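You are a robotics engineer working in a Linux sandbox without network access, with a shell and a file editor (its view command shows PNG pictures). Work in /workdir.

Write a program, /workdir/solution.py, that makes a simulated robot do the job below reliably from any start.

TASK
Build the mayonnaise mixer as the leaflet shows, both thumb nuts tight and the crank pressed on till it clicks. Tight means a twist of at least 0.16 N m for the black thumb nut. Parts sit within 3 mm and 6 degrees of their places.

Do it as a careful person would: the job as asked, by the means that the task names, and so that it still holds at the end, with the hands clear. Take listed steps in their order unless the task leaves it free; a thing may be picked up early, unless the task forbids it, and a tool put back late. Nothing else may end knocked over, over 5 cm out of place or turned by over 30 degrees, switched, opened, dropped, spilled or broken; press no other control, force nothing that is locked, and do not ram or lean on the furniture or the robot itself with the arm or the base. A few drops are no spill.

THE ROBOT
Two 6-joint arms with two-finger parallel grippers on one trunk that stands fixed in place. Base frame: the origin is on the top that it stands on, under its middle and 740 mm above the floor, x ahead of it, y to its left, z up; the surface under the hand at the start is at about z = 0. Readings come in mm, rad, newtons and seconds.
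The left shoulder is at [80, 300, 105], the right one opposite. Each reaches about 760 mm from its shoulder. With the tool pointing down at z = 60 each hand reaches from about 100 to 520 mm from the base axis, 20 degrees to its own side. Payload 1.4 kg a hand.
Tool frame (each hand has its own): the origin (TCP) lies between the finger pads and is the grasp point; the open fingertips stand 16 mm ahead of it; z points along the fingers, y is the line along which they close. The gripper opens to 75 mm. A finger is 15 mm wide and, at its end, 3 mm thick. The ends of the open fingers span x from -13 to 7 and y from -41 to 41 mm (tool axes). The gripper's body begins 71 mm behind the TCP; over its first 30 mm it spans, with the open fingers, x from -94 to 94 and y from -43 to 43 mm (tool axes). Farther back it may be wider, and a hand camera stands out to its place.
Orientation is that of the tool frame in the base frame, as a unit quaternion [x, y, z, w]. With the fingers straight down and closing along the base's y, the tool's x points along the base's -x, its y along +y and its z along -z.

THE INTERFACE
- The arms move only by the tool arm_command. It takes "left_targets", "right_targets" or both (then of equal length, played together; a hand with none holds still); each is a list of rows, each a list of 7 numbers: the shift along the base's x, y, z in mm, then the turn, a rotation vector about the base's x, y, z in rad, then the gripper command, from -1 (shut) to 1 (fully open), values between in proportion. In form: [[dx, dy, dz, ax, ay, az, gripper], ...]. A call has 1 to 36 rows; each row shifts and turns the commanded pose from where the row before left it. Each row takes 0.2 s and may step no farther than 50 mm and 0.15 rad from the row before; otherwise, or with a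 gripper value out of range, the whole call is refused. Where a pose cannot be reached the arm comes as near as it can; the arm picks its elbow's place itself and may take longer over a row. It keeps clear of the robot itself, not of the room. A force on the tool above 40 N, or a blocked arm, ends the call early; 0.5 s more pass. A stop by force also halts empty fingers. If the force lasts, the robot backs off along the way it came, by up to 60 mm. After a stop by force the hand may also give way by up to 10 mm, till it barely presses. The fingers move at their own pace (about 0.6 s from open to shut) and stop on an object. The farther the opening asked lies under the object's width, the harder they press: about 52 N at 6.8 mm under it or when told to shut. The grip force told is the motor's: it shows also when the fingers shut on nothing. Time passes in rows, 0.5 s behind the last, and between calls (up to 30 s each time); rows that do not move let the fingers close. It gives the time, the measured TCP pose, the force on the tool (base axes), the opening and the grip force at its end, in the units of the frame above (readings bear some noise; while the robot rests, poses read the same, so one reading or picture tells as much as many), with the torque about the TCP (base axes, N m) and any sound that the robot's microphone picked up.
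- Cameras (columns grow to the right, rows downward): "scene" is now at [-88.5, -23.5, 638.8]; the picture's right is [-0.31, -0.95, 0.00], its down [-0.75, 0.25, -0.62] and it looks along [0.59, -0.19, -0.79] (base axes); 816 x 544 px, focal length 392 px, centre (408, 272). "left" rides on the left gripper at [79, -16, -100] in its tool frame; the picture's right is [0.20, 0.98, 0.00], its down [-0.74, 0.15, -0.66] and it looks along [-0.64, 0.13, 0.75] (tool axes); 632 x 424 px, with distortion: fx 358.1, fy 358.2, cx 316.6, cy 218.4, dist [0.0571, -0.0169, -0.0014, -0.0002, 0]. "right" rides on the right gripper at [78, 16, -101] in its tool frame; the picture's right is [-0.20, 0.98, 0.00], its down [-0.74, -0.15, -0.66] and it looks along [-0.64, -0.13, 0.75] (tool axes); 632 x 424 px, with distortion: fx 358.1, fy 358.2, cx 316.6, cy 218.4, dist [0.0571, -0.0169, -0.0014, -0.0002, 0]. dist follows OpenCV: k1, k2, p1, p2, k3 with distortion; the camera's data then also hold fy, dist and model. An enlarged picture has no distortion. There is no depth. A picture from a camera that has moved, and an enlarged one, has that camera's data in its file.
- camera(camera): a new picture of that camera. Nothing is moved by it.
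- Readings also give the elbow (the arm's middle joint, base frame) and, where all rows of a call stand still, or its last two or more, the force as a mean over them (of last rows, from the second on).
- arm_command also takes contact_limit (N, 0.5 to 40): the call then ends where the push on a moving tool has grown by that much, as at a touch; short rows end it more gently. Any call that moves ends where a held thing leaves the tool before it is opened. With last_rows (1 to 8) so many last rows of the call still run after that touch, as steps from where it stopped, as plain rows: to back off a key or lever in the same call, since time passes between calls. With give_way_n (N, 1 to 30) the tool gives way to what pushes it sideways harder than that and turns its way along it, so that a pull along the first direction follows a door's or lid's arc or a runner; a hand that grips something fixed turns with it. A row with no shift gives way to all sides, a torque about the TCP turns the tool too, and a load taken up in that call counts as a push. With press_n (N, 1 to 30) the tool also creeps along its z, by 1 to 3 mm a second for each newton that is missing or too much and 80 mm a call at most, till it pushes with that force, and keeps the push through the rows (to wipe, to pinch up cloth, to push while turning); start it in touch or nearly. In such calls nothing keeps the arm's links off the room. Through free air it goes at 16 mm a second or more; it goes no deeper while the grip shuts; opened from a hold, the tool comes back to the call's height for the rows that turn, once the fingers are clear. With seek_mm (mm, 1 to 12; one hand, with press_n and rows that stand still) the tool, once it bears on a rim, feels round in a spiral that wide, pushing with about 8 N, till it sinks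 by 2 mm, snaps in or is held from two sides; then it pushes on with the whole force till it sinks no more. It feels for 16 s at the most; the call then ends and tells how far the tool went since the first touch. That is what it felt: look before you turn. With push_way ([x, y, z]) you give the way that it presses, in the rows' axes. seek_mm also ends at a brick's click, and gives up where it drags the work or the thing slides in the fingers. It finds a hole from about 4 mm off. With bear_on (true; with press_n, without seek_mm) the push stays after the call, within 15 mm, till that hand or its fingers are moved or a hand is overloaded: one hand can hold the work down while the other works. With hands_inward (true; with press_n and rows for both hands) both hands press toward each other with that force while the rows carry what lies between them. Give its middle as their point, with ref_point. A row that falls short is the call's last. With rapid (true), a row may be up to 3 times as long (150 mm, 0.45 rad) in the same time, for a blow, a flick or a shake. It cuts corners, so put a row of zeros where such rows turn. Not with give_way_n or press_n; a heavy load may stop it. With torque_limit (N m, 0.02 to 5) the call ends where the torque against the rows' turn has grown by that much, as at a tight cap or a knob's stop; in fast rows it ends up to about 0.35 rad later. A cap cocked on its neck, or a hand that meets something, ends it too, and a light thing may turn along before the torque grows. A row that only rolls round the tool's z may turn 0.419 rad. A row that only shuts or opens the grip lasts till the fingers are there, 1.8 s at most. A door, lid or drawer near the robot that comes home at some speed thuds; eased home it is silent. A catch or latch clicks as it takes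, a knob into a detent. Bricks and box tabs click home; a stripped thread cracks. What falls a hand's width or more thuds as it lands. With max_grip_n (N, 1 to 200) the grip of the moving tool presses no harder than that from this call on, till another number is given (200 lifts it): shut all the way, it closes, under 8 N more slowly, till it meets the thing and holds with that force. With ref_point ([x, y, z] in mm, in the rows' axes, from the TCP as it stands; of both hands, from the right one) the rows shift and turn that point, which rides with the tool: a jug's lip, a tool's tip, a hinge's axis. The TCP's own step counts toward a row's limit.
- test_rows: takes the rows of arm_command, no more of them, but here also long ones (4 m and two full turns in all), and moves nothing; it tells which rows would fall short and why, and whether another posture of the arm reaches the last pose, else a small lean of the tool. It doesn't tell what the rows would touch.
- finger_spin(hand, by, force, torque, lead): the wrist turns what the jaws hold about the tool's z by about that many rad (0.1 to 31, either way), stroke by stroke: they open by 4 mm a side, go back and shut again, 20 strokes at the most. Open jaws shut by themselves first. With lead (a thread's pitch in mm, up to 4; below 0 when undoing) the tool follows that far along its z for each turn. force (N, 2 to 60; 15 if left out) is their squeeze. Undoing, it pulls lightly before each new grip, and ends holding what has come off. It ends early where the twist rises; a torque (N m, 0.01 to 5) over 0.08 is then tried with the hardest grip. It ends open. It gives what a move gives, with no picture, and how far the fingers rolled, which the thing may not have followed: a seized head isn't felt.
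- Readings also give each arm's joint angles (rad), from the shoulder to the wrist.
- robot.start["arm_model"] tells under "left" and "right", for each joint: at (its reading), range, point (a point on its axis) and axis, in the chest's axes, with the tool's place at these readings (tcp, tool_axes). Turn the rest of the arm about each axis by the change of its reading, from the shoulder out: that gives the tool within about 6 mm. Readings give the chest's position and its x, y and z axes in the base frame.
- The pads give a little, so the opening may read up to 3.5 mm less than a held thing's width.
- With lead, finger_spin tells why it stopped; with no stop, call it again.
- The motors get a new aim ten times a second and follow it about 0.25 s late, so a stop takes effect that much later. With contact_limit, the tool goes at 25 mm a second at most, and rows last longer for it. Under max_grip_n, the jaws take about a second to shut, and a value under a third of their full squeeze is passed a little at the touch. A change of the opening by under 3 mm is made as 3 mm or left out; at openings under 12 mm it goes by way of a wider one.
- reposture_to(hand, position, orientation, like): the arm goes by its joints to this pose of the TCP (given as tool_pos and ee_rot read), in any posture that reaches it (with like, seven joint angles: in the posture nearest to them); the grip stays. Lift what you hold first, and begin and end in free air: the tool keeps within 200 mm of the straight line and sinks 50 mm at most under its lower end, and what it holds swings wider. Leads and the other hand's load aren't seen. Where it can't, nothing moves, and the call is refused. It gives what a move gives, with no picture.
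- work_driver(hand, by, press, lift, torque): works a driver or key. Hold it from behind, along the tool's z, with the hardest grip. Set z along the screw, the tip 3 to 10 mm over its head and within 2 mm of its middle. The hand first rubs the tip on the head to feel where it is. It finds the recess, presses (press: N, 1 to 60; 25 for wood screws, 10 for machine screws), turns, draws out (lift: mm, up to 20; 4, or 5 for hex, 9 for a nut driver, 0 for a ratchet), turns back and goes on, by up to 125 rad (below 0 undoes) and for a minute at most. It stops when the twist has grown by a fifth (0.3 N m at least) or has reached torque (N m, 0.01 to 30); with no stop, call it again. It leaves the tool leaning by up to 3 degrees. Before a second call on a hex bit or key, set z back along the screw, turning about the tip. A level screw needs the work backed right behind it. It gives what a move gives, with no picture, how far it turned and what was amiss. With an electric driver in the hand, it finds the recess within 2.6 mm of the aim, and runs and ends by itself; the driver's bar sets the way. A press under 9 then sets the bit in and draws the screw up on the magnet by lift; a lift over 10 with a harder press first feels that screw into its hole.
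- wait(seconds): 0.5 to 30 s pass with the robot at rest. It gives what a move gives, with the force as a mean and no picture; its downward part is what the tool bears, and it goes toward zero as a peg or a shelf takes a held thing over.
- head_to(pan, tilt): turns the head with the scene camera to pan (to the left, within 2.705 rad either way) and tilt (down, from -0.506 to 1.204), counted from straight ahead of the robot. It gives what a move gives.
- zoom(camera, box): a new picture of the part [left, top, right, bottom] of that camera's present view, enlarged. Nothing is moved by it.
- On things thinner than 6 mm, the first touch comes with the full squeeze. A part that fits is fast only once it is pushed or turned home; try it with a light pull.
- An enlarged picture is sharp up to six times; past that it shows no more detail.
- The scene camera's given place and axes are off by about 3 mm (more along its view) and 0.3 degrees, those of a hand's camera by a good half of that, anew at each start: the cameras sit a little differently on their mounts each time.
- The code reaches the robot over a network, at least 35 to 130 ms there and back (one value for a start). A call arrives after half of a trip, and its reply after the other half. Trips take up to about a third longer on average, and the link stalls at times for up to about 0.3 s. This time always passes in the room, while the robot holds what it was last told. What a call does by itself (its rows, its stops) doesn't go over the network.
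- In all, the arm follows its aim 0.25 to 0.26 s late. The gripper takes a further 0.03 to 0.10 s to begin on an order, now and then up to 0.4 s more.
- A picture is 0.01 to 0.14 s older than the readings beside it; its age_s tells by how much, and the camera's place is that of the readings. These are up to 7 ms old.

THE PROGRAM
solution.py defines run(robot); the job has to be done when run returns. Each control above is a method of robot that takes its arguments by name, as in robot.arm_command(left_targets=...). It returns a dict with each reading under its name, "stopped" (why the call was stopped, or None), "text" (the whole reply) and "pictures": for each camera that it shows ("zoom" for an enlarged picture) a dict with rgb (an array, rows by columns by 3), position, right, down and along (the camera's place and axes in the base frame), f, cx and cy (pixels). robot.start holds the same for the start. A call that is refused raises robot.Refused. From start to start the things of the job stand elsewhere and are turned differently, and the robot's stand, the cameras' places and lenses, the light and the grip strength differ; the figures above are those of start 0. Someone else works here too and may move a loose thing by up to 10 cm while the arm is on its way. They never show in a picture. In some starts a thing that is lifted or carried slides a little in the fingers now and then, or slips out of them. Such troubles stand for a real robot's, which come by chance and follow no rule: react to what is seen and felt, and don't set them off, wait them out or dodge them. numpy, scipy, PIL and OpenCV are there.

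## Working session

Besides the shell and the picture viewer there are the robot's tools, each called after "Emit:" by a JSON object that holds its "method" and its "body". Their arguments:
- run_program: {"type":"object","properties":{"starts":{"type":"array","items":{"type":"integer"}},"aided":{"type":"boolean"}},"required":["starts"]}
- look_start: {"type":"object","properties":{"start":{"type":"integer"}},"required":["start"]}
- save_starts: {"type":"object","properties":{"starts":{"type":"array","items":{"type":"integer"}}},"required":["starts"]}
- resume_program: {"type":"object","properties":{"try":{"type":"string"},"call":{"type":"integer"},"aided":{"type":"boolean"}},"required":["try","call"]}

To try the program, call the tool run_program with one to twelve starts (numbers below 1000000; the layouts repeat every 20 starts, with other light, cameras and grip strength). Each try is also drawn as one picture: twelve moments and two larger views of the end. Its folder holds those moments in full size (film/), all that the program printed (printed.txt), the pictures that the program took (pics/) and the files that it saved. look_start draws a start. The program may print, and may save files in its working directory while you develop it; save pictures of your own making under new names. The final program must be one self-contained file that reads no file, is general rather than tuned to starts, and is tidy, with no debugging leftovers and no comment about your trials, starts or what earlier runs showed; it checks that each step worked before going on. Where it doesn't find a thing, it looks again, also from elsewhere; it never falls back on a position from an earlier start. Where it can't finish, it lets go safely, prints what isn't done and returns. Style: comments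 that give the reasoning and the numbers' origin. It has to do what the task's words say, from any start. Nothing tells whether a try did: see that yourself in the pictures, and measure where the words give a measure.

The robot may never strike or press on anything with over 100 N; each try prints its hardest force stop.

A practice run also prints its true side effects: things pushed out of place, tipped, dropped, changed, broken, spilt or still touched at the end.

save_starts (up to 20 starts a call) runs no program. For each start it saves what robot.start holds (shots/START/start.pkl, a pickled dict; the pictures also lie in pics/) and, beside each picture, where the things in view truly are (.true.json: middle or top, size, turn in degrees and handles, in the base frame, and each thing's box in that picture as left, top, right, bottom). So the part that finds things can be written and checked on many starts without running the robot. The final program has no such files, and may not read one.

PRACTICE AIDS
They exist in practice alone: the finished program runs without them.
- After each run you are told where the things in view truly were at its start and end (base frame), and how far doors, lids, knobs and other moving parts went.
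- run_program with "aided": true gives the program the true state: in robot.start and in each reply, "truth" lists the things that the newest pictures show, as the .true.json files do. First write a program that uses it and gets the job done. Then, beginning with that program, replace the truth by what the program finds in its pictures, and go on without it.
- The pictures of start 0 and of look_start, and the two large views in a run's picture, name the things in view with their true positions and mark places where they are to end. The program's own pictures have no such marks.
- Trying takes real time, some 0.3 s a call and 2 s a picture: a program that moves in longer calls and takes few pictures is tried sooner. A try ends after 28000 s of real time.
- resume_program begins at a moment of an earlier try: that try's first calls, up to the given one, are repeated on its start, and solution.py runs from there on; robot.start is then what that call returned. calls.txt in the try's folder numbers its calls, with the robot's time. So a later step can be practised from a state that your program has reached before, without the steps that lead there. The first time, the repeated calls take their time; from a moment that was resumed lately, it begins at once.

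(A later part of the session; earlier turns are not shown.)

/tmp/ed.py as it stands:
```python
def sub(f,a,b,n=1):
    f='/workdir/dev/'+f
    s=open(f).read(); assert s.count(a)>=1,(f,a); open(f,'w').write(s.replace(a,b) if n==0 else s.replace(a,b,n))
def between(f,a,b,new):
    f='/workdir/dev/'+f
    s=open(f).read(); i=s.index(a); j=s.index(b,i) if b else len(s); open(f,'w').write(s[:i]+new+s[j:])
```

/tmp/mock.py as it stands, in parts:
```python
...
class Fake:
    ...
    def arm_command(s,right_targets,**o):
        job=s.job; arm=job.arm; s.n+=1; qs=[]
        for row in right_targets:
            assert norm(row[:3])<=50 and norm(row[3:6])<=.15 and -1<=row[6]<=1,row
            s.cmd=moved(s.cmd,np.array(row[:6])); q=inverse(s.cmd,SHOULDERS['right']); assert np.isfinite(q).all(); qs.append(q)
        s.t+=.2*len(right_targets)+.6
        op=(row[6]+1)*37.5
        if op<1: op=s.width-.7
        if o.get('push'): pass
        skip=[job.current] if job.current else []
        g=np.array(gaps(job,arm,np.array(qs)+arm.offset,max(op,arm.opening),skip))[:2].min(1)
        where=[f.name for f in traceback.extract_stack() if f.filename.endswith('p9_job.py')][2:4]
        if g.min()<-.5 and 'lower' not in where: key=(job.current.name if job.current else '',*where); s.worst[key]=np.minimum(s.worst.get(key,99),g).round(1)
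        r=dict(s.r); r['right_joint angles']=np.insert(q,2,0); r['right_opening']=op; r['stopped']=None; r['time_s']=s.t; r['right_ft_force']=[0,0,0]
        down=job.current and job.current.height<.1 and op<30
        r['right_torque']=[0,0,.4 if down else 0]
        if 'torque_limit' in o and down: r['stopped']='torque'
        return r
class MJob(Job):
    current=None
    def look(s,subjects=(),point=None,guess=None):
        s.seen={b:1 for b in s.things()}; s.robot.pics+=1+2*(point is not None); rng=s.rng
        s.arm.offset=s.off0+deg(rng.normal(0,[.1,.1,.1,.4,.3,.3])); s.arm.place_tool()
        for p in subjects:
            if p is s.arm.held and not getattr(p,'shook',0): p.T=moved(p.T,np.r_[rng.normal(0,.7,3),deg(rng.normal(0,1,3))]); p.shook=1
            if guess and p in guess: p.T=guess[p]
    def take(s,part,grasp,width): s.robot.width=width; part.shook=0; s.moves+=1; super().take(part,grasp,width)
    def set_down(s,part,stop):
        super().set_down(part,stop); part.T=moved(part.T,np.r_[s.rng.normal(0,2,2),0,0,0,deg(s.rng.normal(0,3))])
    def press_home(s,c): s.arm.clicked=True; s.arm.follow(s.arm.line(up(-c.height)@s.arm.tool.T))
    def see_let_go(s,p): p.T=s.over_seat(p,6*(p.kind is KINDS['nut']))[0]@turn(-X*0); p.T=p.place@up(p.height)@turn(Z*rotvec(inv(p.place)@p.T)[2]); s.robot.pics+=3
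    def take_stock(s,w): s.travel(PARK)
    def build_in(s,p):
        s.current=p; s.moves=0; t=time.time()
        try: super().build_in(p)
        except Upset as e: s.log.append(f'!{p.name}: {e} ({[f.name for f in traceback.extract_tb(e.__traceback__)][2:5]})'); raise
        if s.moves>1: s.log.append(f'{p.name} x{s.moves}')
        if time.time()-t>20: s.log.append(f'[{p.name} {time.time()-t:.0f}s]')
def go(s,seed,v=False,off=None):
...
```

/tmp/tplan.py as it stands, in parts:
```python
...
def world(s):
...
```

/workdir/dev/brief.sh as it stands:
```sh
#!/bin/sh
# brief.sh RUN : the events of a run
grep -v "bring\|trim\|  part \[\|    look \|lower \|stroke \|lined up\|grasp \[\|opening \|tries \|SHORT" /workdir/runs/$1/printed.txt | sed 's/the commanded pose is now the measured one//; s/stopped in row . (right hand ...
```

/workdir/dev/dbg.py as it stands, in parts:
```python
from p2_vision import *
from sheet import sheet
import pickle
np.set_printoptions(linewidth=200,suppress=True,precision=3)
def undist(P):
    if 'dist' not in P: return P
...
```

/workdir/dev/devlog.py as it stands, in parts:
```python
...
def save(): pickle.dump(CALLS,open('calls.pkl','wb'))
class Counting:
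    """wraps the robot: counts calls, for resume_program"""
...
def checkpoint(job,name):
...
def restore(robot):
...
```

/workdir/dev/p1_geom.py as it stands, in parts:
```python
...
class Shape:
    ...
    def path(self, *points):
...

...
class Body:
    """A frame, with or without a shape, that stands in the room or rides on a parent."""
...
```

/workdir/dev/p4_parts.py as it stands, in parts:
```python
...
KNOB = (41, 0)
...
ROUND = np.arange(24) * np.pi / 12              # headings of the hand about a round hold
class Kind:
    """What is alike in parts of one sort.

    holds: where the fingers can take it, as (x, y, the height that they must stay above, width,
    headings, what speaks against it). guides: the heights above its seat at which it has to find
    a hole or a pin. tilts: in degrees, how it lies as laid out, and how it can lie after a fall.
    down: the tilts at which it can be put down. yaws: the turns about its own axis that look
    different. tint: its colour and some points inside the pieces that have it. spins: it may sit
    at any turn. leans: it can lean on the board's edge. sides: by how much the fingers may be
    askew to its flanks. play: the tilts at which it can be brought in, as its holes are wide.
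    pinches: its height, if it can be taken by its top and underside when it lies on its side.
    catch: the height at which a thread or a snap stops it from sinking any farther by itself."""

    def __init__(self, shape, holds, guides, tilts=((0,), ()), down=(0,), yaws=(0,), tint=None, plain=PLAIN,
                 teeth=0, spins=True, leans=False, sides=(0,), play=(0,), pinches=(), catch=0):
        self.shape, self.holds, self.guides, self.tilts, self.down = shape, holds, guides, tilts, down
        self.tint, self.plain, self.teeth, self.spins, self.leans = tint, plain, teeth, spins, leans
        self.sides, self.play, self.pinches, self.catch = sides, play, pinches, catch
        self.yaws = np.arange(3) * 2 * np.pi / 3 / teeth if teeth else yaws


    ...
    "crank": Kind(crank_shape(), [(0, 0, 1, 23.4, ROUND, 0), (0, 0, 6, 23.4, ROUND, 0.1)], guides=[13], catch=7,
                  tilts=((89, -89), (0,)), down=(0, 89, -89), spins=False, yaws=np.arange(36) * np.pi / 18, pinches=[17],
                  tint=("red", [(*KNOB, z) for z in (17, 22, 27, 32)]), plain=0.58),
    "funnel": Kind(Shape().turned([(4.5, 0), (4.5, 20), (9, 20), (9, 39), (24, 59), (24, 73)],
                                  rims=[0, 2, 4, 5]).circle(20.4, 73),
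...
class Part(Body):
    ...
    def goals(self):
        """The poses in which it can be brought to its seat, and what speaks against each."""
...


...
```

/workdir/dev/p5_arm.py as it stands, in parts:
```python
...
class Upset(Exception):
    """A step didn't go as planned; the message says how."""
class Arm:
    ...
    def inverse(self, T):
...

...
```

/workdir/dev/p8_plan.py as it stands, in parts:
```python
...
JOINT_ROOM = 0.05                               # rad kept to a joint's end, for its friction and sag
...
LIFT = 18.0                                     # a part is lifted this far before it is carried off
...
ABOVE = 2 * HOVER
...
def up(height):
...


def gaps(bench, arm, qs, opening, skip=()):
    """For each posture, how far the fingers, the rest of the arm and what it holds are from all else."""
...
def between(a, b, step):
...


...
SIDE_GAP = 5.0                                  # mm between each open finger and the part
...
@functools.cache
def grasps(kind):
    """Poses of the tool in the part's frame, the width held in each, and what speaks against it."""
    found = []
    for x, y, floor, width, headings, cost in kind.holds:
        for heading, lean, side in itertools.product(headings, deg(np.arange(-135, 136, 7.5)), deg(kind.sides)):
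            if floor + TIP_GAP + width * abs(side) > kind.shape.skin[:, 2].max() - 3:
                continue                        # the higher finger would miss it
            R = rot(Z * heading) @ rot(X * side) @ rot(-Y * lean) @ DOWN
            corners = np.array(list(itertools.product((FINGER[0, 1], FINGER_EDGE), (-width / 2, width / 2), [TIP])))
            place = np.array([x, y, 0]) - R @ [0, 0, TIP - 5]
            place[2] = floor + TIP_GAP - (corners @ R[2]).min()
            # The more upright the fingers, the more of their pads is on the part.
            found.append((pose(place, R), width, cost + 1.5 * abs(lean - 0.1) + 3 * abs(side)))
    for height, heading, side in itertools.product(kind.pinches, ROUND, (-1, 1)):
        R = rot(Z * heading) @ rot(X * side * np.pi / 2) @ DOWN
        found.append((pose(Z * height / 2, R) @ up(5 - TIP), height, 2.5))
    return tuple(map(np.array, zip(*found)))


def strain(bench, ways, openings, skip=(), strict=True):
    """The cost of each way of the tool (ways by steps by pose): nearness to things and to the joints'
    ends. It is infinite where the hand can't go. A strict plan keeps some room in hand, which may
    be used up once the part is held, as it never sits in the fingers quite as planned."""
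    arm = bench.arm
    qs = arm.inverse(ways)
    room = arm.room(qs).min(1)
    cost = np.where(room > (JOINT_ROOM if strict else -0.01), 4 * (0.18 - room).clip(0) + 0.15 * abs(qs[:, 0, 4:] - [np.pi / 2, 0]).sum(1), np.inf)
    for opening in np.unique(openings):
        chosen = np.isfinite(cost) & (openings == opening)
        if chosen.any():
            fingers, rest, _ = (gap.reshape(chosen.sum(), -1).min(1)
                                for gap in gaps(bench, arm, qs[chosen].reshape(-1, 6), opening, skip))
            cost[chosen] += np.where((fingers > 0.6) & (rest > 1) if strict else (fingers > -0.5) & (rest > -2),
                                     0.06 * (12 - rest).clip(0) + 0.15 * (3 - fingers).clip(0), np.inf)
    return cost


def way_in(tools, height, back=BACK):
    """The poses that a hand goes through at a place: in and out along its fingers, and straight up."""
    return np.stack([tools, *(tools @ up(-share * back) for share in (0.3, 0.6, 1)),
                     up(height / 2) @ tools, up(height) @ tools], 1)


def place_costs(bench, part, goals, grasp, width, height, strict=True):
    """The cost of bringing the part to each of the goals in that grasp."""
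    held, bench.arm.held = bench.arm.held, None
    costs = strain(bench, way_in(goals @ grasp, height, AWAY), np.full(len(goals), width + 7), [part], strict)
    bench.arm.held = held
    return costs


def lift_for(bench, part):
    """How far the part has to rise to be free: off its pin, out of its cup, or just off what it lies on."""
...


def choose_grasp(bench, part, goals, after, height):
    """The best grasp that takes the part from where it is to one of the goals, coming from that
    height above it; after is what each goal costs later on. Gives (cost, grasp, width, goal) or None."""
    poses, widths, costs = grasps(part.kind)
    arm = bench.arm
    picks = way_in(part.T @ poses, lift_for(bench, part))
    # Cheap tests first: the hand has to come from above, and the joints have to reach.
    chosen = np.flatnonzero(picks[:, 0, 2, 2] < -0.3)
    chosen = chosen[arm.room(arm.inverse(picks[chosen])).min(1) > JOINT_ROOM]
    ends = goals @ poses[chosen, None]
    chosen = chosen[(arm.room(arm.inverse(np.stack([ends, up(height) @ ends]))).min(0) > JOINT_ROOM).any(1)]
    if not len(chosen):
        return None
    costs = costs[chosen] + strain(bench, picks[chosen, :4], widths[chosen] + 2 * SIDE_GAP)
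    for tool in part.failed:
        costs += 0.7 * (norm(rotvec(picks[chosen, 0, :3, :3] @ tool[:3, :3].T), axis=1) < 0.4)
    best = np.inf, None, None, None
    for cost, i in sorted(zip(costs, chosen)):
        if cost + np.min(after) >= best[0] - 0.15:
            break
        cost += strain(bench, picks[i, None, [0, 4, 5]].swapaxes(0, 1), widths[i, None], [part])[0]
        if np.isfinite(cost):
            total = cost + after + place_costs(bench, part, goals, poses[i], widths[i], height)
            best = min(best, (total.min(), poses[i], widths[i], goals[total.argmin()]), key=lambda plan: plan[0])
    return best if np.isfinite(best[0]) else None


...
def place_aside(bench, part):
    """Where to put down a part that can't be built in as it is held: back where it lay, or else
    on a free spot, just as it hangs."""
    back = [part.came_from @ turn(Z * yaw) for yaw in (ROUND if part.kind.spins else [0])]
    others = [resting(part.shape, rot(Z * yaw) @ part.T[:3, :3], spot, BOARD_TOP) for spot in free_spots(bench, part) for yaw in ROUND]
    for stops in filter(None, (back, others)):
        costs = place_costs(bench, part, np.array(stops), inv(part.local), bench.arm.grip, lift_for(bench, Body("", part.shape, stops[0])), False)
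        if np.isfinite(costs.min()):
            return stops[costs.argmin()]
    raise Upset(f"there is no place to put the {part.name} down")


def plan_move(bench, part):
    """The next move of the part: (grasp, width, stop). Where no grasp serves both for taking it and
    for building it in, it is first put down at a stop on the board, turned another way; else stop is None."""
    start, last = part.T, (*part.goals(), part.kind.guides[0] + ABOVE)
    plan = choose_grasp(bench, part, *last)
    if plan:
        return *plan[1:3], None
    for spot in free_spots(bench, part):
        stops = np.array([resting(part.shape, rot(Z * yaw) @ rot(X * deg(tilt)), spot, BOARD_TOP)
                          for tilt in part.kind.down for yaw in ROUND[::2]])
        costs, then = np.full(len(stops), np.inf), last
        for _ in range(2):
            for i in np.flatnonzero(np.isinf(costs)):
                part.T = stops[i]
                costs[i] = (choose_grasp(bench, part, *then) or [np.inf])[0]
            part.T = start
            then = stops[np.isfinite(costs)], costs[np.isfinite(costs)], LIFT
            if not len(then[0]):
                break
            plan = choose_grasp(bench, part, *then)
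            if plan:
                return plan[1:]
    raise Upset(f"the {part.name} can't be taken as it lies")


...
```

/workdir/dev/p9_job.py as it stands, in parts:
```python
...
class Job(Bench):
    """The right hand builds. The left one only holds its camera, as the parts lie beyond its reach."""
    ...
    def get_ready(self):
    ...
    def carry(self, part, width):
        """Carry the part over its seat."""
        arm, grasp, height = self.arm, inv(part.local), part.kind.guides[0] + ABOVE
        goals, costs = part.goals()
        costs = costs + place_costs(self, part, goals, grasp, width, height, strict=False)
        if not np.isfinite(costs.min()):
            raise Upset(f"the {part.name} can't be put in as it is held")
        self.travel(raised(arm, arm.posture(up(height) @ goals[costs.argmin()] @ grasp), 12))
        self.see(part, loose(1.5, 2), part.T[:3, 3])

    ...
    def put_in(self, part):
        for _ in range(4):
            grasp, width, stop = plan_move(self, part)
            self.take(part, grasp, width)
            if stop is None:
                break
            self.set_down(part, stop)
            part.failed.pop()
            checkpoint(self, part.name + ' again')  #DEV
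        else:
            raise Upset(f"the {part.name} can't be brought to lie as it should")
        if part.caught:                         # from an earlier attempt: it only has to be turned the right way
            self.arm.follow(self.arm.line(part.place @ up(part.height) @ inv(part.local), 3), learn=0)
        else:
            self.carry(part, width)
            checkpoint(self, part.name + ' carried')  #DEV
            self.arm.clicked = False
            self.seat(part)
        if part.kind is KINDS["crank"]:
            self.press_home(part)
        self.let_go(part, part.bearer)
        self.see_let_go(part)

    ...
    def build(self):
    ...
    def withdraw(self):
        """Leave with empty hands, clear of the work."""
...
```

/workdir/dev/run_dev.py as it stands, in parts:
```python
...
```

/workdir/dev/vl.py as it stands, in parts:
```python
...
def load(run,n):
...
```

```bash
cd /workdir/dev; cat > /tmp/e4.py <<'E'
exec(open('/tmp/ed.py').read())
sub('p4_parts.py','''    catch: the height at which a thread or a snap stops it from sinking any farther by itself."""''','''    catch: the height at which a thread or a snap stops it from sinking any farther by itself.
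    spares: more holds, which are too far from its hole to build it in by, but do to turn it over."""''')
sub('p4_parts.py','pinches=(), catch=0):','pinches=(), catch=0, spares=()):')
sub('p4_parts.py','self.sides, self.play, self.pinches, self.catch = sides, play, pinches, catch','self.sides, self.play, self.pinches, self.catch, self.spares = sides, play, pinches, catch, spares')
sub('p4_parts.py','''pinches=[17],
''','''pinches=[17],
                  spares=[(*KNOB, 16, 17.8, ROUND, 1)],
''')
sub('p8_plan.py','def grasps(kind):','def grasps(kind, spares=False):')
sub('p8_plan.py','in kind.holds:','in (*kind.holds, *kind.spares * spares):')
between('p8_plan.py','def strain(','def way_in(','''def joint_room(care):
    """Without any care a joint may be right at its end, as the hand then leans a little instead."""
    return np.interp(care, (0, 1), (-0.01, JOINT_ROOM))


def strain(bench, ways, openings, skip=(), care=1.0):
    """The cost of each way of the tool (ways by steps by pose): nearness to things and to the joints'
    ends. It is infinite where the hand can't go. With care (0..1) it keeps some room in hand, which may
    be used up once the part is held, as it never sits in the fingers quite as planned."""
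    arm = bench.arm
    qs = arm.inverse(ways)
    room = arm.room(qs).min(1)
    cost = np.where(room > joint_room(care), 4 * (0.18 - room).clip(0) + 0.15 * abs(qs[:, 0, 4:] - [np.pi / 2, 0]).sum(1), np.inf)
    for opening in np.unique(openings):
        chosen = np.isfinite(cost) & (openings == opening)
        if chosen.any():
            fingers, rest, _ = (gap.reshape(chosen.sum(), -1).min(1)
                                for gap in gaps(bench, arm, qs[chosen].reshape(-1, 6), opening, skip))
            # The balls are fuller than the hand, so a little overlap is no touch yet.
            cost[chosen] += np.where((fingers > 1.1 * care - 0.5) & (rest > 3 * care - 2),
                                     0.06 * (12 - rest).clip(0) + 0.15 * (3 - fingers).clip(0), np.inf)
    return cost


''')
sub('p8_plan.py','height, strict=True):','height, care):')
sub('p8_plan.py','[part], strict)','[part], care)')
sub('p8_plan.py','''def choose_grasp(bench, part, goals, after, height):''','''def choose_grasp(bench, part, care, goals, after, height, spares):''')
sub('p8_plan.py','''    poses, widths, costs = grasps(part.kind)
    arm = bench.arm
    picks''','''    poses, widths, costs = grasps(part.kind, spares)
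    arm = bench.arm
    picks''')
sub('p8_plan.py','.min(1) > JOINT_ROOM]','.min(1) > joint_room(care)]')
sub('p8_plan.py','.min(0) > JOINT_ROOM)','.min(0) > joint_room(care))')
sub('p8_plan.py','widths[chosen] + 2 * SIDE_GAP)','widths[chosen] + 2 * SIDE_GAP, care=care)')
sub('p8_plan.py','widths[i, None], [part])[0]','widths[i, None], [part], care)[0]')
sub('p8_plan.py','poses[i], widths[i], height)\n','poses[i], widths[i], height, care)\n')
sub('p8_plan.py','''        costs = place_costs(bench, part, np.array(stops), inv(part.local), bench.arm.grip, lift_for(bench, Body("", part.shape, stops[0])), False)
''','''        height = lift_for(bench, Body("", part.shape, stops[0]))
        costs = place_costs(bench, part, np.array(stops), inv(part.local), bench.arm.grip, height, care=0)
''')
sub('p8_plan.py','def plan_move(bench, part):','def plan_move(bench, part, care):')
sub('p8_plan.py','''turned another way; else stop is None."""''','''turned another way; else stop is None.
    Gives None if there is no such move."""''')
sub('p8_plan.py','part.kind.guides[0] + ABOVE)\n    plan = choose_grasp(bench, part, *last)','part.kind.guides[0] + ABOVE, False)\n    plan = choose_grasp(bench, part, care, *last)')
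sub('p8_plan.py','choose_grasp(bench, part, *then)','choose_grasp(bench, part, care, *then)',0)
sub('p8_plan.py','costs[np.isfinite(costs)], LIFT\n','costs[np.isfinite(costs)], LIFT, True\n')
sub('p8_plan.py','''    raise Upset(f"the {part.name} can't be taken as it lies")
''','')
sub('p9_job.py','height, strict=False)','height, care=0)')
sub('p9_job.py','''            grasp, width, stop = plan_move(self, part)
''','''            plan = plan_move(self, part, care=1) or plan_move(self, part, care=0.3)
            if not plan:
                raise Upset(f"the {part.name} can't be taken as it lies")
            grasp, width, stop = plan
''')
s=open('/tmp/mock.py').read()
s=s.replace("class MJob","    def reposture_to(s,**k): return s.arm_command([[0,0,0,0,0,0,2*s.job.arm.asked/75-1]])\nclass MJob")
open('/tmp/mock.py','w').write(s)
E
python /tmp/e4.py; cd /workdir; (OMP_NUM_THREADS=1 python /tmp/mock.py '[9]' 0 '[0,0,0,-4.9,0,0]' & OMP_NUM_THREADS=1 python /tmp/mock.py '[11,14]' 0; wait) 2>&1 | cut -c1-900
```

```text
9 [-4.9  0.   0. ] FAILED sim 354 calls 182 pics 132 cpu 7 !strap: the strap can't be taken as it lies (['put_in']); !strap: the strap can't be taken as it lies (['put_in']); !strap: the strap can't be taken as it lies (['put_in']); !strap: the strap can't be taken as it lies (['put_in']); !strap: the strap can't be taken as it lies (['put_in']); !strap: the strap can't be taken as it lies (['put_in']) {}
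11 [-4.7 -3.5  4.3] OK sim 1067 calls 511 pics 281 cpu 21 crank x3 {}
14 [3.6 1.4 0.5] OK sim 1030 calls 479 pics 263 cpu 20 crank x3 {('strap', 'put_in', 'seat'): [-1.8, 26.0], ('strap', 'put_in', 'let_go'): [-0.5, 26.0]}
```

```bash
cd /workdir; cat > /tmp/t13.py <<'E'
import sys; sys.path.insert(0,'/tmp')
from tplan import *
np.set_printoptions(linewidth=200,suppress=True,precision=3)
for s in (9,3):
  b=world(s); strap=b.parts[7]
  for p in b.parts[:7]: p.T=p.place; p.known=True
  for j4 in (-6,-5,-4,-3,-2,0):
    b.arm.offset=deg(np.array([0,0,0,j4,0,0.])); arm=b.arm
    poses,w,c=grasps(strap.kind); goals,gc=strap.goals()
    ends=goals@poses[:,None]
    room=arm.room(arm.inverse(np.stack([ends,up(47)@ends]))).min(0)
    picks=way_in(strap.T@poses,18); pr=arm.room(arm.inverse(picks)).min(1)
    ok=(picks[:,0,2,2]<-.3)&(pr>0)
    pc=strain(b,picks[ok,:4],w[ok]+10,care=.3); i=np.flatnonzero(ok)[np.isfinite(pc)]
    k=i[room[i].max(1).argmax()]
    print(s,j4,'best room any',room.max().round(3),'pickable',room[i].max().round(3),len(i),poses[k][:3,2],poses[k][:3,3],[care for care in (1,.3,0) if plan_move(b,strap,care)])
E
python /tmp/t13.py; python - <<'E'
import json,glob
for s in range(20):
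    for f in glob.glob(f'/workdir/shots/{s}/pics/000_scene.true.json'):
        print(s,[t['centre'] for t in json.load(open(f))['things'] if t['name']=='gear strap'],end='; ')
E
```

```text
9 -6 best room any 0.07 pickable -0.007 512 [-0.259  0.25  -0.933] [-7.153 -2.75  15.552] []
9 -5 best room any 0.087 pickable 0.01 531 [-0.259  0.25  -0.933] [-7.153 -2.75  15.552] [0]
9 -4 best room any 0.105 pickable 0.027 552 [-0.259  0.25  -0.933] [-7.153 -2.75  15.552] [0.3, 0]
9 -3 best room any 0.122 pickable 0.045 570 [-0.259  0.25  -0.933] [-7.153 -2.75  15.552] [0.3, 0]
9 -2 best room any 0.14 pickable 0.062 599 [-0.259  0.25  -0.933] [-7.153 -2.75  15.552] [1, 0.3, 0]
9 0 best room any 0.175 pickable 0.097 631 [-0.259  0.25  -0.933] [-7.153 -2.75  15.552] [1, 0.3, 0]
3 -6 best room any 0.14 pickable 0.105 418 [-0.383  0.239 -0.892] [-15.79  -2.63  15.62] [0.3, 0]
3 -5 best room any 0.157 pickable 0.122 440 [-0.383  0.239 -0.892] [-15.79  -2.63  15.62] [1, 0.3, 0]
3 -4 best room any 0.175 pickable 0.14 454 [-0.383  0.239 -0.892] [-15.79  -2.63  15.62] [1, 0.3, 0]
3 -3 best room any 0.192 pickable 0.157 473 [-0.383  0.239 -0.892] [-15.79  -2.63  15.62] [1, 0.3, 0]
3 -2 best room any 0.21 pickable 0.175 493 [-0.383  0.239 -0.892] [-15.79  -2.63  15.62] [1, 0.3, 0]
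3 0 best room any 0.245 pickable 0.209 540 [-0.383  0.239 -0.892] [-15.79  -2.63  15.62] [1, 0.3, 0]
0 [[425.0, -245.0, 23.0]]; 1 [[425.0, -245.0, 23.0]]; 2 [[425.0, -245.0, 23.0]]; 3 [[425.0, -245.0, 23.0]]; 4 [[425.0, -245.0, 23.0]]; 5 [[425.0, -245.0, 23.0]]; 6 [[425.0, -245.0, 23.0]]; 7 [[425.0, -245.0, 23.0]]; 8 [[425.0, -245.0, 23.0]]; 9 [[375.0, -245.0, 23.0]]; 10 [[425.0, -245.0, 23.0]]; 11 [[425.0, -245.0, 23.0]]; 12 [[425.0, -245.0, 23.0]]; 13 [[425.0, -245.0, 23.0]]; 14 [[425.0, -245.0, 23.0]]; 15 [[425.0, -245.0, 23.0]]; 16 [[425.0, -245.0, 23.0]]; 17 [[425.0, -245.0, 23.0]]; 18 [[425.0, -245.0, 23.0]]; 19 [[425.0, -245.0, 23.0]]; 
```

```bash
cd /workdir/dev; python - <<'E'
exec(open('/tmp/ed.py').read())
sub('p9_job.py','plan = plan_move(self, part, care=1) or plan_move(self, part, care=0.3)','plan = plan_move(self, part, care=1) or plan_move(self, part, care=0.3) or plan_move(self, part, care=0)')
E
cd /workdir; cp dev/run_dev.py solution.py; (OMP_NUM_THREADS=1 python /tmp/mock.py 'range(10)' 1 > /tmp/m1 & OMP_NUM_THREADS=1 python /tmp/mock.py 'range(10,20)' 1 > /tmp/m2; wait) 2>&1; cat /tmp/m1 /tmp/m2 | cut -c1-330
```

```text
0 [-4.6  4.7  1. ] OK sim 1054 calls 503 pics 275 cpu 14 right beater x2; crank x2 {}
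1 [ 0.9 -2.1  4.2] OK sim 1043 calls 490 pics 272 cpu 22 crank x3 {('strap', 'put_in', 'seat'): [-3.8, 19.6], ('strap', 'put_in', 'let_go'): [-3.8, 19.6]}
2 [-2.   1.8 -0.4] OK sim 1054 calls 504 pics 272 cpu 27 crank x3 {}
3 [ 3.6  3.6 -4. ] OK sim 997 calls 462 pics 254 cpu 14 crank x2 {('strap', 'put_in', 'seat'): [-3.3, 28.6], ('strap', 'put_in', 'let_go'): [-3.3, 28.6]}
4 [-3.7 -1.2  2.5] OK sim 1008 calls 483 pics 254 cpu 12 crank x2 {}
5 [ 0.1 -1.  -2.9] OK sim 1011 calls 476 pics 260 cpu 12 crank x2 {('strap', 'put_in', 'seat'): [-3.1, 22.4], ('strap', 'put_in', 'let_go'): [-3.1, 22.4], ('funnel', 'put_in', 'take'): [-1.4, 33.6]}
6 [-0.4  4.6 -3.6] OK sim 1027 calls 491 pics 266 cpu 14 crank x2 {('strap', 'put_in', 'seat'): [-2.9, 20.1], ('strap', 'put_in', 'let_go'): [-2.9, 20.1]}
7 [ 2.3 -0.1 -4.2] OK sim 1028 calls 479 pics 263 cpu 22 crank x3 {('strap', 'put_in', 'seat'): [-2.9, 24.6], ('strap', 'put_in', 'let_go'): [-2.1, 24.6]}
8 [-1.5 -2.6 -4.2] OK sim 1044 calls 494 pics 254 cpu 29 crank x3 {}
9 [-1.7  1.  -3.1] OK sim 1054 calls 509 pics 267 cpu 22 crank x3 {}
10 [ 0.  -2.6  3.8] OK sim 1027 calls 489 pics 278 cpu 14 crank x2 {}
11 [ 1.6  2.7 -3.9] OK sim 1041 calls 484 pics 269 cpu 22 crank x3 {('strap', 'put_in', 'seat'): [-3.2, 23.1], ('strap', 'put_in', 'let_go'): [-3.2, 23.1]}
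12 [-4.8 -4.2 -0. ] OK sim 1048 calls 498 pics 257 cpu 24 crank x3 {}
13 [ 1.1 -0.4  5. ] OK sim 1002 calls 473 pics 269 cpu 14 crank x2 {('strap', 'put_in', 'seat'): [-4.7, 18.8], ('strap', 'put_in', 'let_go'): [-4.7, 18.8]}
14 [2.  1.1 1.5] OK sim 1027 calls 478 pics 269 cpu 20 crank x3 {('strap', 'put_in', 'seat'): [-1.9, 23.2], ('strap', 'put_in', 'let_go'): [-2.1, 23.2]}
15 [ 3.2 -5.  -3.8] OK sim 991 calls 465 pics 272 cpu 10  {}
16 [4.5 0.1 1. ] OK sim 1022 calls 472 pics 269 cpu 21 crank x3 {('strap', 'put_in', 'seat'): [-0.5, 42.8], ('strap', 'put_in', 'let_go'): [-0.5, 42.8]}
17 [-1.4  0.1 -2. ] OK sim 1034 calls 499 pics 272 cpu 21 crank x3 {}
18 [-2.8  0.3 -4.6] OK sim 1041 calls 499 pics 266 cpu 21 crank x3 {('strap', 'put_in', 'seat'): [-0.6, 45.0], ('strap', 'put_in', 'let_go'): [-0.6, 45.0]}
19 [-3.6  2.6 -4.8] OK sim 1040 calls 497 pics 275 cpu 19 crank x3 {('funnel', 'put_in', 'take'): [-1.5, 34.3]}
```

```bash
cd /workdir/dev; cat > run_dev.py <<'E'
import sys; sys.path.insert(0,'/workdir/dev')
from p9_job import *
import devlog, pickle, traceback, re, time
np.set_printoptions(linewidth=200,suppress=True,precision=3)
def run(robot):
    robot=devlog.Counting(robot); out=sys.stdout; sys.stdout=open('log.txt','w',buffering=1)
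    try:
        if robot.start['time_s']>0: job=devlog.restore(robot); import ex2; ex2.go(job)
        else: job=Job(robot); job.get_ready()
        job.build()
        checkpoint(job,'end')
        job.withdraw()
        print('LEFT',[p.name for p in job.parts if not p.done],'cpu',round(time.process_time()))
    except Exception: traceback.print_exc(file=sys.stdout)
    sys.stdout=out
    for l in open('log.txt'):
        if re.match(r'[a-zA-Z ]+: |LEFT|Traceback|\w+Error',l): print(l[:130].rstrip())
    devlog.save(); pickle.dump(robot.truth,open('truth.pkl','wb'))
E
cat > ex2.py <<'E'
def go(job): pass
E
sed -i 's#/workdir/runs/$1/printed.txt#$(ls /workdir/runs/$1/log.txt /workdir/runs/$1/printed.txt 2>/dev/null | head -1)#' brief.sh; cp run_dev.py ../solution.py; df -h /workdir | tail -1; du -sh ../runs/026_start1 ../runs ../states
```

```text
/dev/vda        252G  2.8G   79G   4% /
161M	../runs/026_start1
997M	../runs
25M	../states
```

Emit:
{"method": "run_program", "body": {"starts": [104,105,106,107,109,111], "aided": true}}

```text
start 104: the program ran to its end; ended at 1645 s after 960 calls; force stops 0; side effects: none; picture: runs/029_start104/film.png
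truly, at the start (base frame, mm): mixer jar middle [420.0, 11.0, 65.0], turned -144.0 degrees; mixer bridge middle [499.0, -245.0, 26.0], turned -90.0 degrees; wire beater middle [290.0, 40.0, 76.0], turned -90.0 degrees; small gear middle [200.0, -383.0, 7.0], turned -141.0 degrees; wire beater middle [290.0, -40.0, 76.0], turned -90.0 degrees; small gear middle [301.0, -489.0, 19.0], turned -90.0 degrees; large gear middle [364.0, -429.0, 41.0], turned 174.0 degrees; gear strap middle [425.0, -245.0, 23.0], turned -90.0 degrees; oil funnel middle [484.0, -552.0, 49.0], turned 149.0 degrees; drip pin middle [500.0, -480.0, 50.0], turned -90.0 degrees; black thumb nut middle [247.0, -447.0, 20.0], turned 178.0 degrees; black thumb nut middle [400.0, -527.0, 20.0], turned -41.0 degrees; mixer crank middle [477.0, -416.0, 23.0], turned -140.0 degrees; red napkin middle [481.0, 226.0, 18.0], its own corners [[499.0, 219.0, 8.0], [533.0, 145.0, 10.0], [459.0, 111.0, 1.0], [379.0, 328.0, 1.0]], 33% lying open; blue peg tin middle [270.0, 290.0, 15.0], turned -90.0 degrees; clothes peg middle [260.0, 195.0, 6.0], turned -90.0 degrees
truly, at the end (base frame, mm): mixer jar middle [306.0, -235.0, 79.0], turned -139.0 degrees; mixer bridge middle [295.0, -255.0, 154.0], turned -90.0 degrees; wire beater middle [305.0, -254.0, 104.0], turned -134.0 degrees; small gear middle [305.0, -216.0, 159.0], turned -58.0 degrees; wire beater middle [305.0, -216.0, 104.0], turned -120.0 degrees; small gear middle [305.0, -254.0, 159.0], turned -30.0 degrees; large gear middle [306.0, -303.0, 180.0], turned -175.0 degrees; gear strap middle [306.0, -254.0, 171.0], turned -90.0 degrees; oil funnel middle [683.0, -585.0, 16.0], turned 173.0 degrees; drip pin middle [500.0, -480.0, 50.0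], turned -90.0 degrees; black thumb nut middle [305.0, -350.0, 182.0], turned -14.0 degrees; black thumb nut middle [305.0, -160.0, 182.0], turned 179.0 degrees; mixer crank middle [323.0, -297.0, 215.0], turned 19.0 degrees; red napkin middle [481.0, 226.0, 18.0], its own corners [[499.0, 219.0, 8.0], [533.0, 145.0, 10.0], [459.0, 111.0, 1.0], [379.0, 328.0, 1.0]], 33% lying open; blue peg tin middle [270.0, 290.0, 15.0], turned -90.0 degrees; clothes peg middle [260.0, 195.0, 6.0], turned -90.0 degrees
right small gear: the right small gear isn't where it was
right thumb nut: the right thumb nut isn't where it was
funnel: the right arm was stopped: stopped in row 14 (right hand): the held thing left the tool; the commanded pose is now the mea
funnel: the funnel can't be taken as it lies
funnel: the funnel can't be taken as it lies
funnel: the funnel can't be taken as it lies
funnel: the funnel can't be taken as it lies
funnel: the funnel can't be taken as it lies
LEFT ['funnel', 'drip pin'] cpu 281

start 105: the program ran to its end; ended at 440 s after 288 calls; force stops 0; side effects: none; picture: runs/029_start105/film.png
truly, at the start (base frame, mm): mixer jar middle [403.0, -22.0, 65.0], turned 23.0 degrees; mixer bridge middle [499.0, -245.0, 26.0], turned -90.0 degrees; wire beater middle [290.0, 40.0, 76.0], turned -90.0 degrees; small gear middle [218.0, -424.0, 16.0], turned 63.0 degrees; wire beater middle [290.0, -40.0, 76.0], turned -90.0 degrees; small gear middle [270.0, -485.0, 19.0], turned -90.0 degrees; large gear middle [341.0, -420.0, 41.0], turned -100.0 degrees; gear strap middle [425.0, -245.0, 23.0], turned -90.0 degrees; oil funnel middle [412.0, -564.0, 49.0], turned -18.0 degrees; drip pin middle [500.0, -480.0, 50.0],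 turned -90.0 degrees; black thumb nut middle [287.0, -562.0, 20.0], turned -69.0 degrees; black thumb nut middle [335.0, -555.0, 20.0], turned -90.0 degrees; mixer crank middle [444.0, -446.0, 23.0], turned -99.0 degrees; red napkin middle [481.0, 226.0, 18.0], its own corners [[499.0, 219.0, 8.0], [533.0, 145.0, 10.0], [459.0, 111.0, 1.0], [379.0, 328.0, 1.0]], 33% lying open; blue peg tin middle [270.0, 290.0, 15.0], turned -90.0 degrees; clothes peg middle [260.0, 195.0, 6.0], turned -90.0 degrees
truly, at the end (base frame, mm): mixer jar middle [303.0, -235.0, 79.0], turned 26.0 degrees; mixer bridge middle [294.0, -255.0, 154.0], turned -90.0 degrees; wire beater middle [290.0, 40.0, 76.0], turned -90.0 degrees; small gear middle [217.0, -424.0, 16.0], turned 62.0 degrees; wire beater middle [290.0, -40.0, 76.0], turned -90.0 degrees; small gear middle [270.0, -485.0, 19.0], turned -90.0 degrees; large gear middle [341.0, -420.0, 41.0], turned -100.0 degrees; gear strap middle [425.0, -245.0, 23.0], turned -90.0 degrees; oil funnel middle [412.0, -564.0, 49.0], turned -18.0 degrees; drip pin middle [500.0, -480.0, 50.0], turned -90.0 degrees; black thumb nut middle [287.0, -562.0, 20.0], turned -69.0 degrees; black thumb nut middle [335.0, -555.0, 20.0], turned -90.0 degrees; mixer crank middle [444.0, -446.0, 23.0], turned -99.0 degrees; red napkin middle [481.0, 226.0, 18.0], its own corners [[499.0, 219.0, 8.0], [533.0, 145.0, 10.0], [459.0, 111.0, 1.0], [379.0, 328.0, 1.0]], 33% lying open; blue peg tin middle [270.0, 290.0, 15.0], turned -90.0 degrees; clothes peg middle [260.0, 195.0, 6.0], turned -90.0 degrees
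bridge: the bridge doesn't go in
bridge: the bridge doesn't go in
bridge: there is no place to put the bridge down
bridge: there is no place to put the bridge down
bridge: there is no place to put the bridge down
bridge: there is no place to put the bridge down
On leaving: there is no place to put the bridge down
LEFT ['bridge', 'left beater', 'right beater', 'left small gear', 'right small gear', 'large gear', 'strap', 'left thumb nut', 'ri

start 106: the program ran to its end; ended at 1768 s after 1032 calls; force stops 0; side effects: none; picture: runs/029_start106/film.png
truly, at the start (base frame, mm): mixer jar middle [488.0, -14.0, 65.0], turned -169.0 degrees; mixer bridge middle [499.0, -245.0, 26.0], turned -90.0 degrees; wire beater middle [354.0, 15.0, 76.0], turned 109.0 degrees; small gear middle [205.0, -452.0, 7.0], turned 169.0 degrees; wire beater middle [290.0, -40.0, 76.0], turned -90.0 degrees; small gear middle [306.0, -602.0, 16.0], turned -168.0 degrees; large gear middle [350.0, -440.0, 41.0], turned -90.0 degrees; gear strap middle [425.0, -245.0, 23.0], turned -90.0 degrees; oil funnel middle [532.0, -561.0, 49.0], turned -63.0 degrees; drip pin middle [500.0, -480.0, 50.0], turned -90.0 degrees; black thumb nut middle [321.0, -503.0, 20.0], turned 75.0 degrees; black thumb nut middle [384.0, -513.0, 20.0], turned 172.0 degrees; mixer crank middle [493.0, -380.0, 23.0], turned -161.0 degrees; red napkin middle [481.0, 226.0, 18.0], its own corners [[499.0, 219.0, 8.0], [533.0, 145.0, 10.0], [459.0, 111.0, 1.0], [379.0, 328.0, 1.0]], 33% lying open; blue peg tin middle [270.0, 290.0, 15.0], turned -90.0 degrees; clothes peg middle [260.0, 195.0, 6.0], turned -90.0 degrees
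truly, at the end (base frame, mm): mixer jar middle [305.0, -235.0, 79.0], turned 169.0 degrees; mixer bridge middle [295.0, -255.0, 154.0], turned -90.0 degrees; wire beater middle [305.0, -254.0, 104.0], turned 69.0 degrees; small gear middle [306.0, -216.0, 159.0], turned -117.0 degrees; wire beater middle [306.0, -216.0, 104.0], turned -119.0 degrees; small gear middle [305.0, -254.0, 159.0], turned -93.0 degrees; large gear middle [305.0, -303.0, 180.0], turned -71.0 degrees; gear strap middle [305.0, -255.0, 171.0], turned -90.0 degrees; oil funnel middle [267.0, -235.0, 178.0], turned -4.0 degrees; drip pin middle [267.0, -234.0, 203.0], turned -59.0 degrees; black thumb nut middle [305.0, -350.0, 182.0], turned -111.0 degrees; black thumb nut middle [305.0, -160.0, 182.0], turned 35.0 degrees; mixer crank middle [322.0, -295.0, 215.0], turned 27.0 degrees; red napkin middle [481.0, 226.0, 18.0], its own corners [[499.0, 219.0, 8.0], [533.0, 145.0, 10.0], [459.0, 111.0, 1.0], [379.0, 328.0, 1.0]], 33% lying open; blue peg tin middle [270.0, 290.0, 15.0], turned -90.0 degrees; clothes peg middle [260.0, 195.0, 6.0], turned -90.0 degrees
crank: the crank is 3.3 mm and 3 degrees off its place
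crank: the crank is 3.2 mm and 3 degrees off its place
LEFT [] cpu 229

start 107: the program ran to its end; ended at 1580 s after 924 calls; force stops 0; side effects: none; picture: runs/029_start107/film.png
truly, at the start (base frame, mm): mixer jar middle [455.0, 0.0, 65.0], turned -90.0 degrees; mixer bridge middle [499.0, -245.0, 26.0], turned -90.0 degrees; wire beater middle [351.0, -17.0, 76.0], turned -58.0 degrees; small gear middle [193.0, -459.0, 7.0], turned -34.0 degrees; wire beater middle [351.0, -86.0, 76.0], turned 97.0 degrees; small gear middle [294.0, -558.0, 19.0], turned -122.0 degrees; large gear middle [349.0, -461.0, 41.0], turned -139.0 degrees; gear strap middle [425.0, -245.0, 23.0], turned -90.0 degrees; oil funnel middle [515.0, -540.0, 49.0], turned -179.0 degrees; drip pin middle [500.0, -480.0, 50.0], turned -90.0 degrees; black thumb nut middle [271.0, -434.0, 20.0], turned -70.0 degrees; black thumb nut middle [512.0, -432.0, 20.0], turned 129.0 degrees; mixer crank middle [445.0, -493.0, 23.0], turned 42.0 degrees; red napkin middle [481.0, 226.0, 18.0], its own corners [[499.0, 219.0, 8.0], [533.0, 145.0, 10.0], [459.0, 111.0, 1.0], [379.0, 328.0, 1.0]], 33% lying open; blue peg tin middle [270.0, 290.0, 15.0], turned -90.0 degrees; clothes peg middle [260.0, 195.0, 6.0], turned -90.0 degrees
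truly, at the end (base frame, mm): mixer jar middle [306.0, -235.0, 79.0], turned -120.0 degrees; mixer bridge middle [294.0, -254.0, 154.0], turned -90.0 degrees; wire beater middle [304.0, -253.0, 104.0], turned -94.0 degrees; small gear middle [305.0, -215.0, 159.0], turned 50.0 degrees; wire beater middle [304.0, -215.0, 104.0], turned 99.0 degrees; small gear middle [305.0, -253.0, 159.0], turned -63.0 degrees; large gear middle [305.0, -302.0, 180.0], turned -115.0 degrees; gear strap middle [306.0, -255.0, 171.0], turned -90.0 degrees; oil funnel middle [515.0, -540.0, 49.0], turned -179.0 degrees; drip pin middle [500.0, -480.0, 50.0], turned -90.0 degrees; black thumb nut middle [305.0, -350.0, 182.0], turned 81.0 degrees; black thumb nut middle [305.0, -160.0, 182.0], turned 20.0 degrees; mixer crank middle [405.0, -234.0, 31.0], turned 116.0 degrees; red napkin middle [481.0, 226.0, 18.0], its own corners [[499.0, 219.0, 8.0], [533.0, 145.0, 10.0], [459.0, 111.0, 1.0], [379.0, 328.0, 1.0]], 33% lying open; blue peg tin middle [270.0, 290.0, 15.0], turned -90.0 degrees; clothes peg middle [260.0, 195.0, 6.0], turned -90.0 degrees
crank: the crank doesn't go in
crank: there is no place to put the crank down
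crank: there is no place to put the crank down
crank: there is no place to put the crank down
crank: there is no place to put the crank down
crank: there is no place to put the crank down
On leaving: there is no place to put the crank down
LEFT ['crank', 'funnel', 'drip pin'] cpu 157

start 109: the program ran to its end; ended at 1989 s after 1136 calls; force stops 0; side effects: none; picture: runs/029_start109/film.png
truly, at the start (base frame, mm): mixer jar middle [426.0, 17.0, 65.0], turned -178.0 degrees; mixer bridge middle [449.0, -245.0, 26.0], turned -90.0 degrees; wire beater middle [352.0, -98.0, 76.0], turned 11.0 degrees; wire beater middle [276.0, -13.0, 76.0], turned 168.0 degrees; small gear middle [202.0, -473.0, 19.0], turned 102.0 degrees; large gear middle [300.0, -440.0, 41.0], turned -90.0 degrees; gear strap middle [375.0, -245.0, 23.0], turned -90.0 degrees; oil funnel middle [454.0, -394.0, 49.0], turned 174.0 degrees; drip pin middle [450.0, -480.0, 50.0], turned -90.0 degrees; black thumb nut middle [236.0, -555.0, 20.0], turned -126.0 degrees; black thumb nut middle [379.0, -551.0, 20.0], turned 162.0 degrees; mixer crank middle [382.0, -476.0, 23.0], turned 37.0 degrees; red napkin middle [431.0, 226.0, 18.0], its own corners [[449.0, 219.0, 8.0], [483.0, 145.0, 10.0], [409.0, 111.0, 1.0], [329.0, 328.0, 1.0]], 33% lying open; yellow t-shirt middle [291.0, -732.0, 32.0], its own corners (two of the hem, then the upper outer ends) [[295.0, -811.0, 1.0], [287.0, -739.0, 1.0], [389.0, -683.0, 1.0], [214.0, -787.0, 1.0]], the middle of its top edge [313.0, -648.0, 5.0], 21% lying open; blue peg tin middle [220.0, 290.0, 15.0], turned -90.0 degrees; clothes peg middle [210.0, 195.0, 6.0], turned -90.0 degrees
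truly, at the end (base frame, mm): mixer jar middle [256.0, -236.0, 79.0], turned 141.0 degrees; mixer bridge middle [244.0, -256.0, 154.0], turned -90.0 degrees; wire beater middle [254.0, -216.0, 104.0], turned 25.0 degrees; small gear middle [255.0, -255.0, 159.0], turned -12.0 degrees; wire beater middle [255.0, -255.0, 104.0], turned 138.0 degrees; small gear middle [254.0, -216.0, 159.0], turned -165.0 degrees; large gear middle [255.0, -303.0, 180.0], turned -62.0 degrees; gear strap middle [255.0, -254.0, 171.0], turned -90.0 degrees; oil funnel middle [216.0, -236.0, 178.0], turned -171.0 degrees; drip pin middle [214.0, -235.0, 203.0], turned -46.0 degrees; black thumb nut middle [255.0, -350.0, 182.0], turned 73.0 degrees; black thumb nut middle [255.0, -160.0, 182.0], turned 41.0 degrees; mixer crank middle [270.0, -293.0, 215.0], turned 33.0 degrees; red napkin middle [431.0, 226.0, 18.0], its own corners [[449.0, 219.0, 8.0], [483.0, 145.0, 10.0], [409.0, 111.0, 1.0], [329.0, 328.0, 1.0]], 33% lying open; blue peg tin middle [220.0, 290.0, 15.0], turned -90.0 degrees; clothes peg middle [210.0, 195.0, 6.0], turned -90.0 degrees
bridge: the bridge isn't where it was
crank: the crank doesn't go in
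LEFT [] cpu 238

start 111: the program ran to its end; ended at 936 s after 408 calls; force stops 0; side effects: none; picture: runs/029_start111/film.png
truly, at the start (base frame, mm): mixer jar middle [417.0, 19.0, 65.0], turned -33.0 degrees; mixer bridge middle [499.0, -245.0, 26.0], turned -90.0 degrees; wire beater middle [290.0, 40.0, 76.0], turned -90.0 degrees; small gear middle [318.0, -601.0, 16.0], turned 47.0 degrees; wire beater middle [471.0, -101.0, 76.0], turned -115.0 degrees; small gear middle [194.0, -407.0, 7.0], turned 60.0 degrees; large gear middle [336.0, -421.0, 41.0], turned 169.0 degrees; gear strap middle [425.0, -245.0, 23.0], turned -90.0 degrees; oil funnel middle [332.0, -518.0, 49.0], turned 11.0 degrees; drip pin middle [500.0, -480.0, 50.0], turned -90.0 degrees; black thumb nut middle [250.0, -563.0, 20.0], turned 17.0 degrees; black thumb nut middle [442.0, -532.0, 20.0], turned 53.0 degrees; mixer crank middle [420.0, -450.0, 23.0], turned 93.0 degrees; red napkin middle [481.0, 226.0, 18.0], its own corners [[499.0, 219.0, 8.0], [533.0, 145.0, 10.0], [459.0, 111.0, 1.0], [379.0, 328.0, 1.0]], 33% lying open; blue peg tin middle [270.0, 290.0, 15.0], turned -90.0 degrees; clothes peg middle [260.0, 195.0, 6.0], turned -90.0 degrees
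truly, at the end (base frame, mm): mixer jar middle [306.0, -235.0, 79.0], turned -74.0 degrees; mixer bridge middle [509.0, -232.0, 26.0], turned -61.0 degrees; wire beater middle [290.0, 40.0, 76.0], turned -90.0 degrees; small gear middle [318.0, -602.0, 16.0], turned 48.0 degrees; wire beater middle [471.0, -101.0, 76.0], turned -115.0 degrees; small gear middle [194.0, -407.0, 7.0], turned 60.0 degrees; large gear middle [336.0, -421.0, 41.0], turned 169.0 degrees; gear strap middle [425.0, -245.0, 23.0], turned -90.0 degrees; oil funnel middle [332.0, -518.0, 49.0], turned 11.0 degrees; drip pin middle [500.0, -480.0, 50.0], turned -90.0 degrees; black thumb nut middle [250.0, -563.0, 20.0], turned 17.0 degrees; black thumb nut middle [442.0, -532.0, 20.0], turned 53.0 degrees; mixer crank middle [420.0, -450.0, 23.0], turned 93.0 degrees; red napkin middle [481.0, 226.0, 18.0], its own corners [[499.0, 219.0, 8.0], [533.0, 145.0, 10.0], [459.0, 111.0, 1.0], [379.0, 328.0, 1.0]], 33% lying open; blue peg tin middle [270.0, 290.0, 15.0], turned -90.0 degrees; clothes peg middle [260.0, 195.0, 6.0], turned -90.0 degrees
bridge: the bridge doesn't go in
bridge: the bridge isn't where it was
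bridge: the bridge isn't to be found
bridge: the bridge isn't to be found
bridge: the bridge isn't to be found
bridge: the bridge isn't to be found
LEFT ['bridge', 'left beater', 'right beater', 'left small gear', 'right small gear', 'large gear', 'strap', 'left thumb nut', 'ri
```

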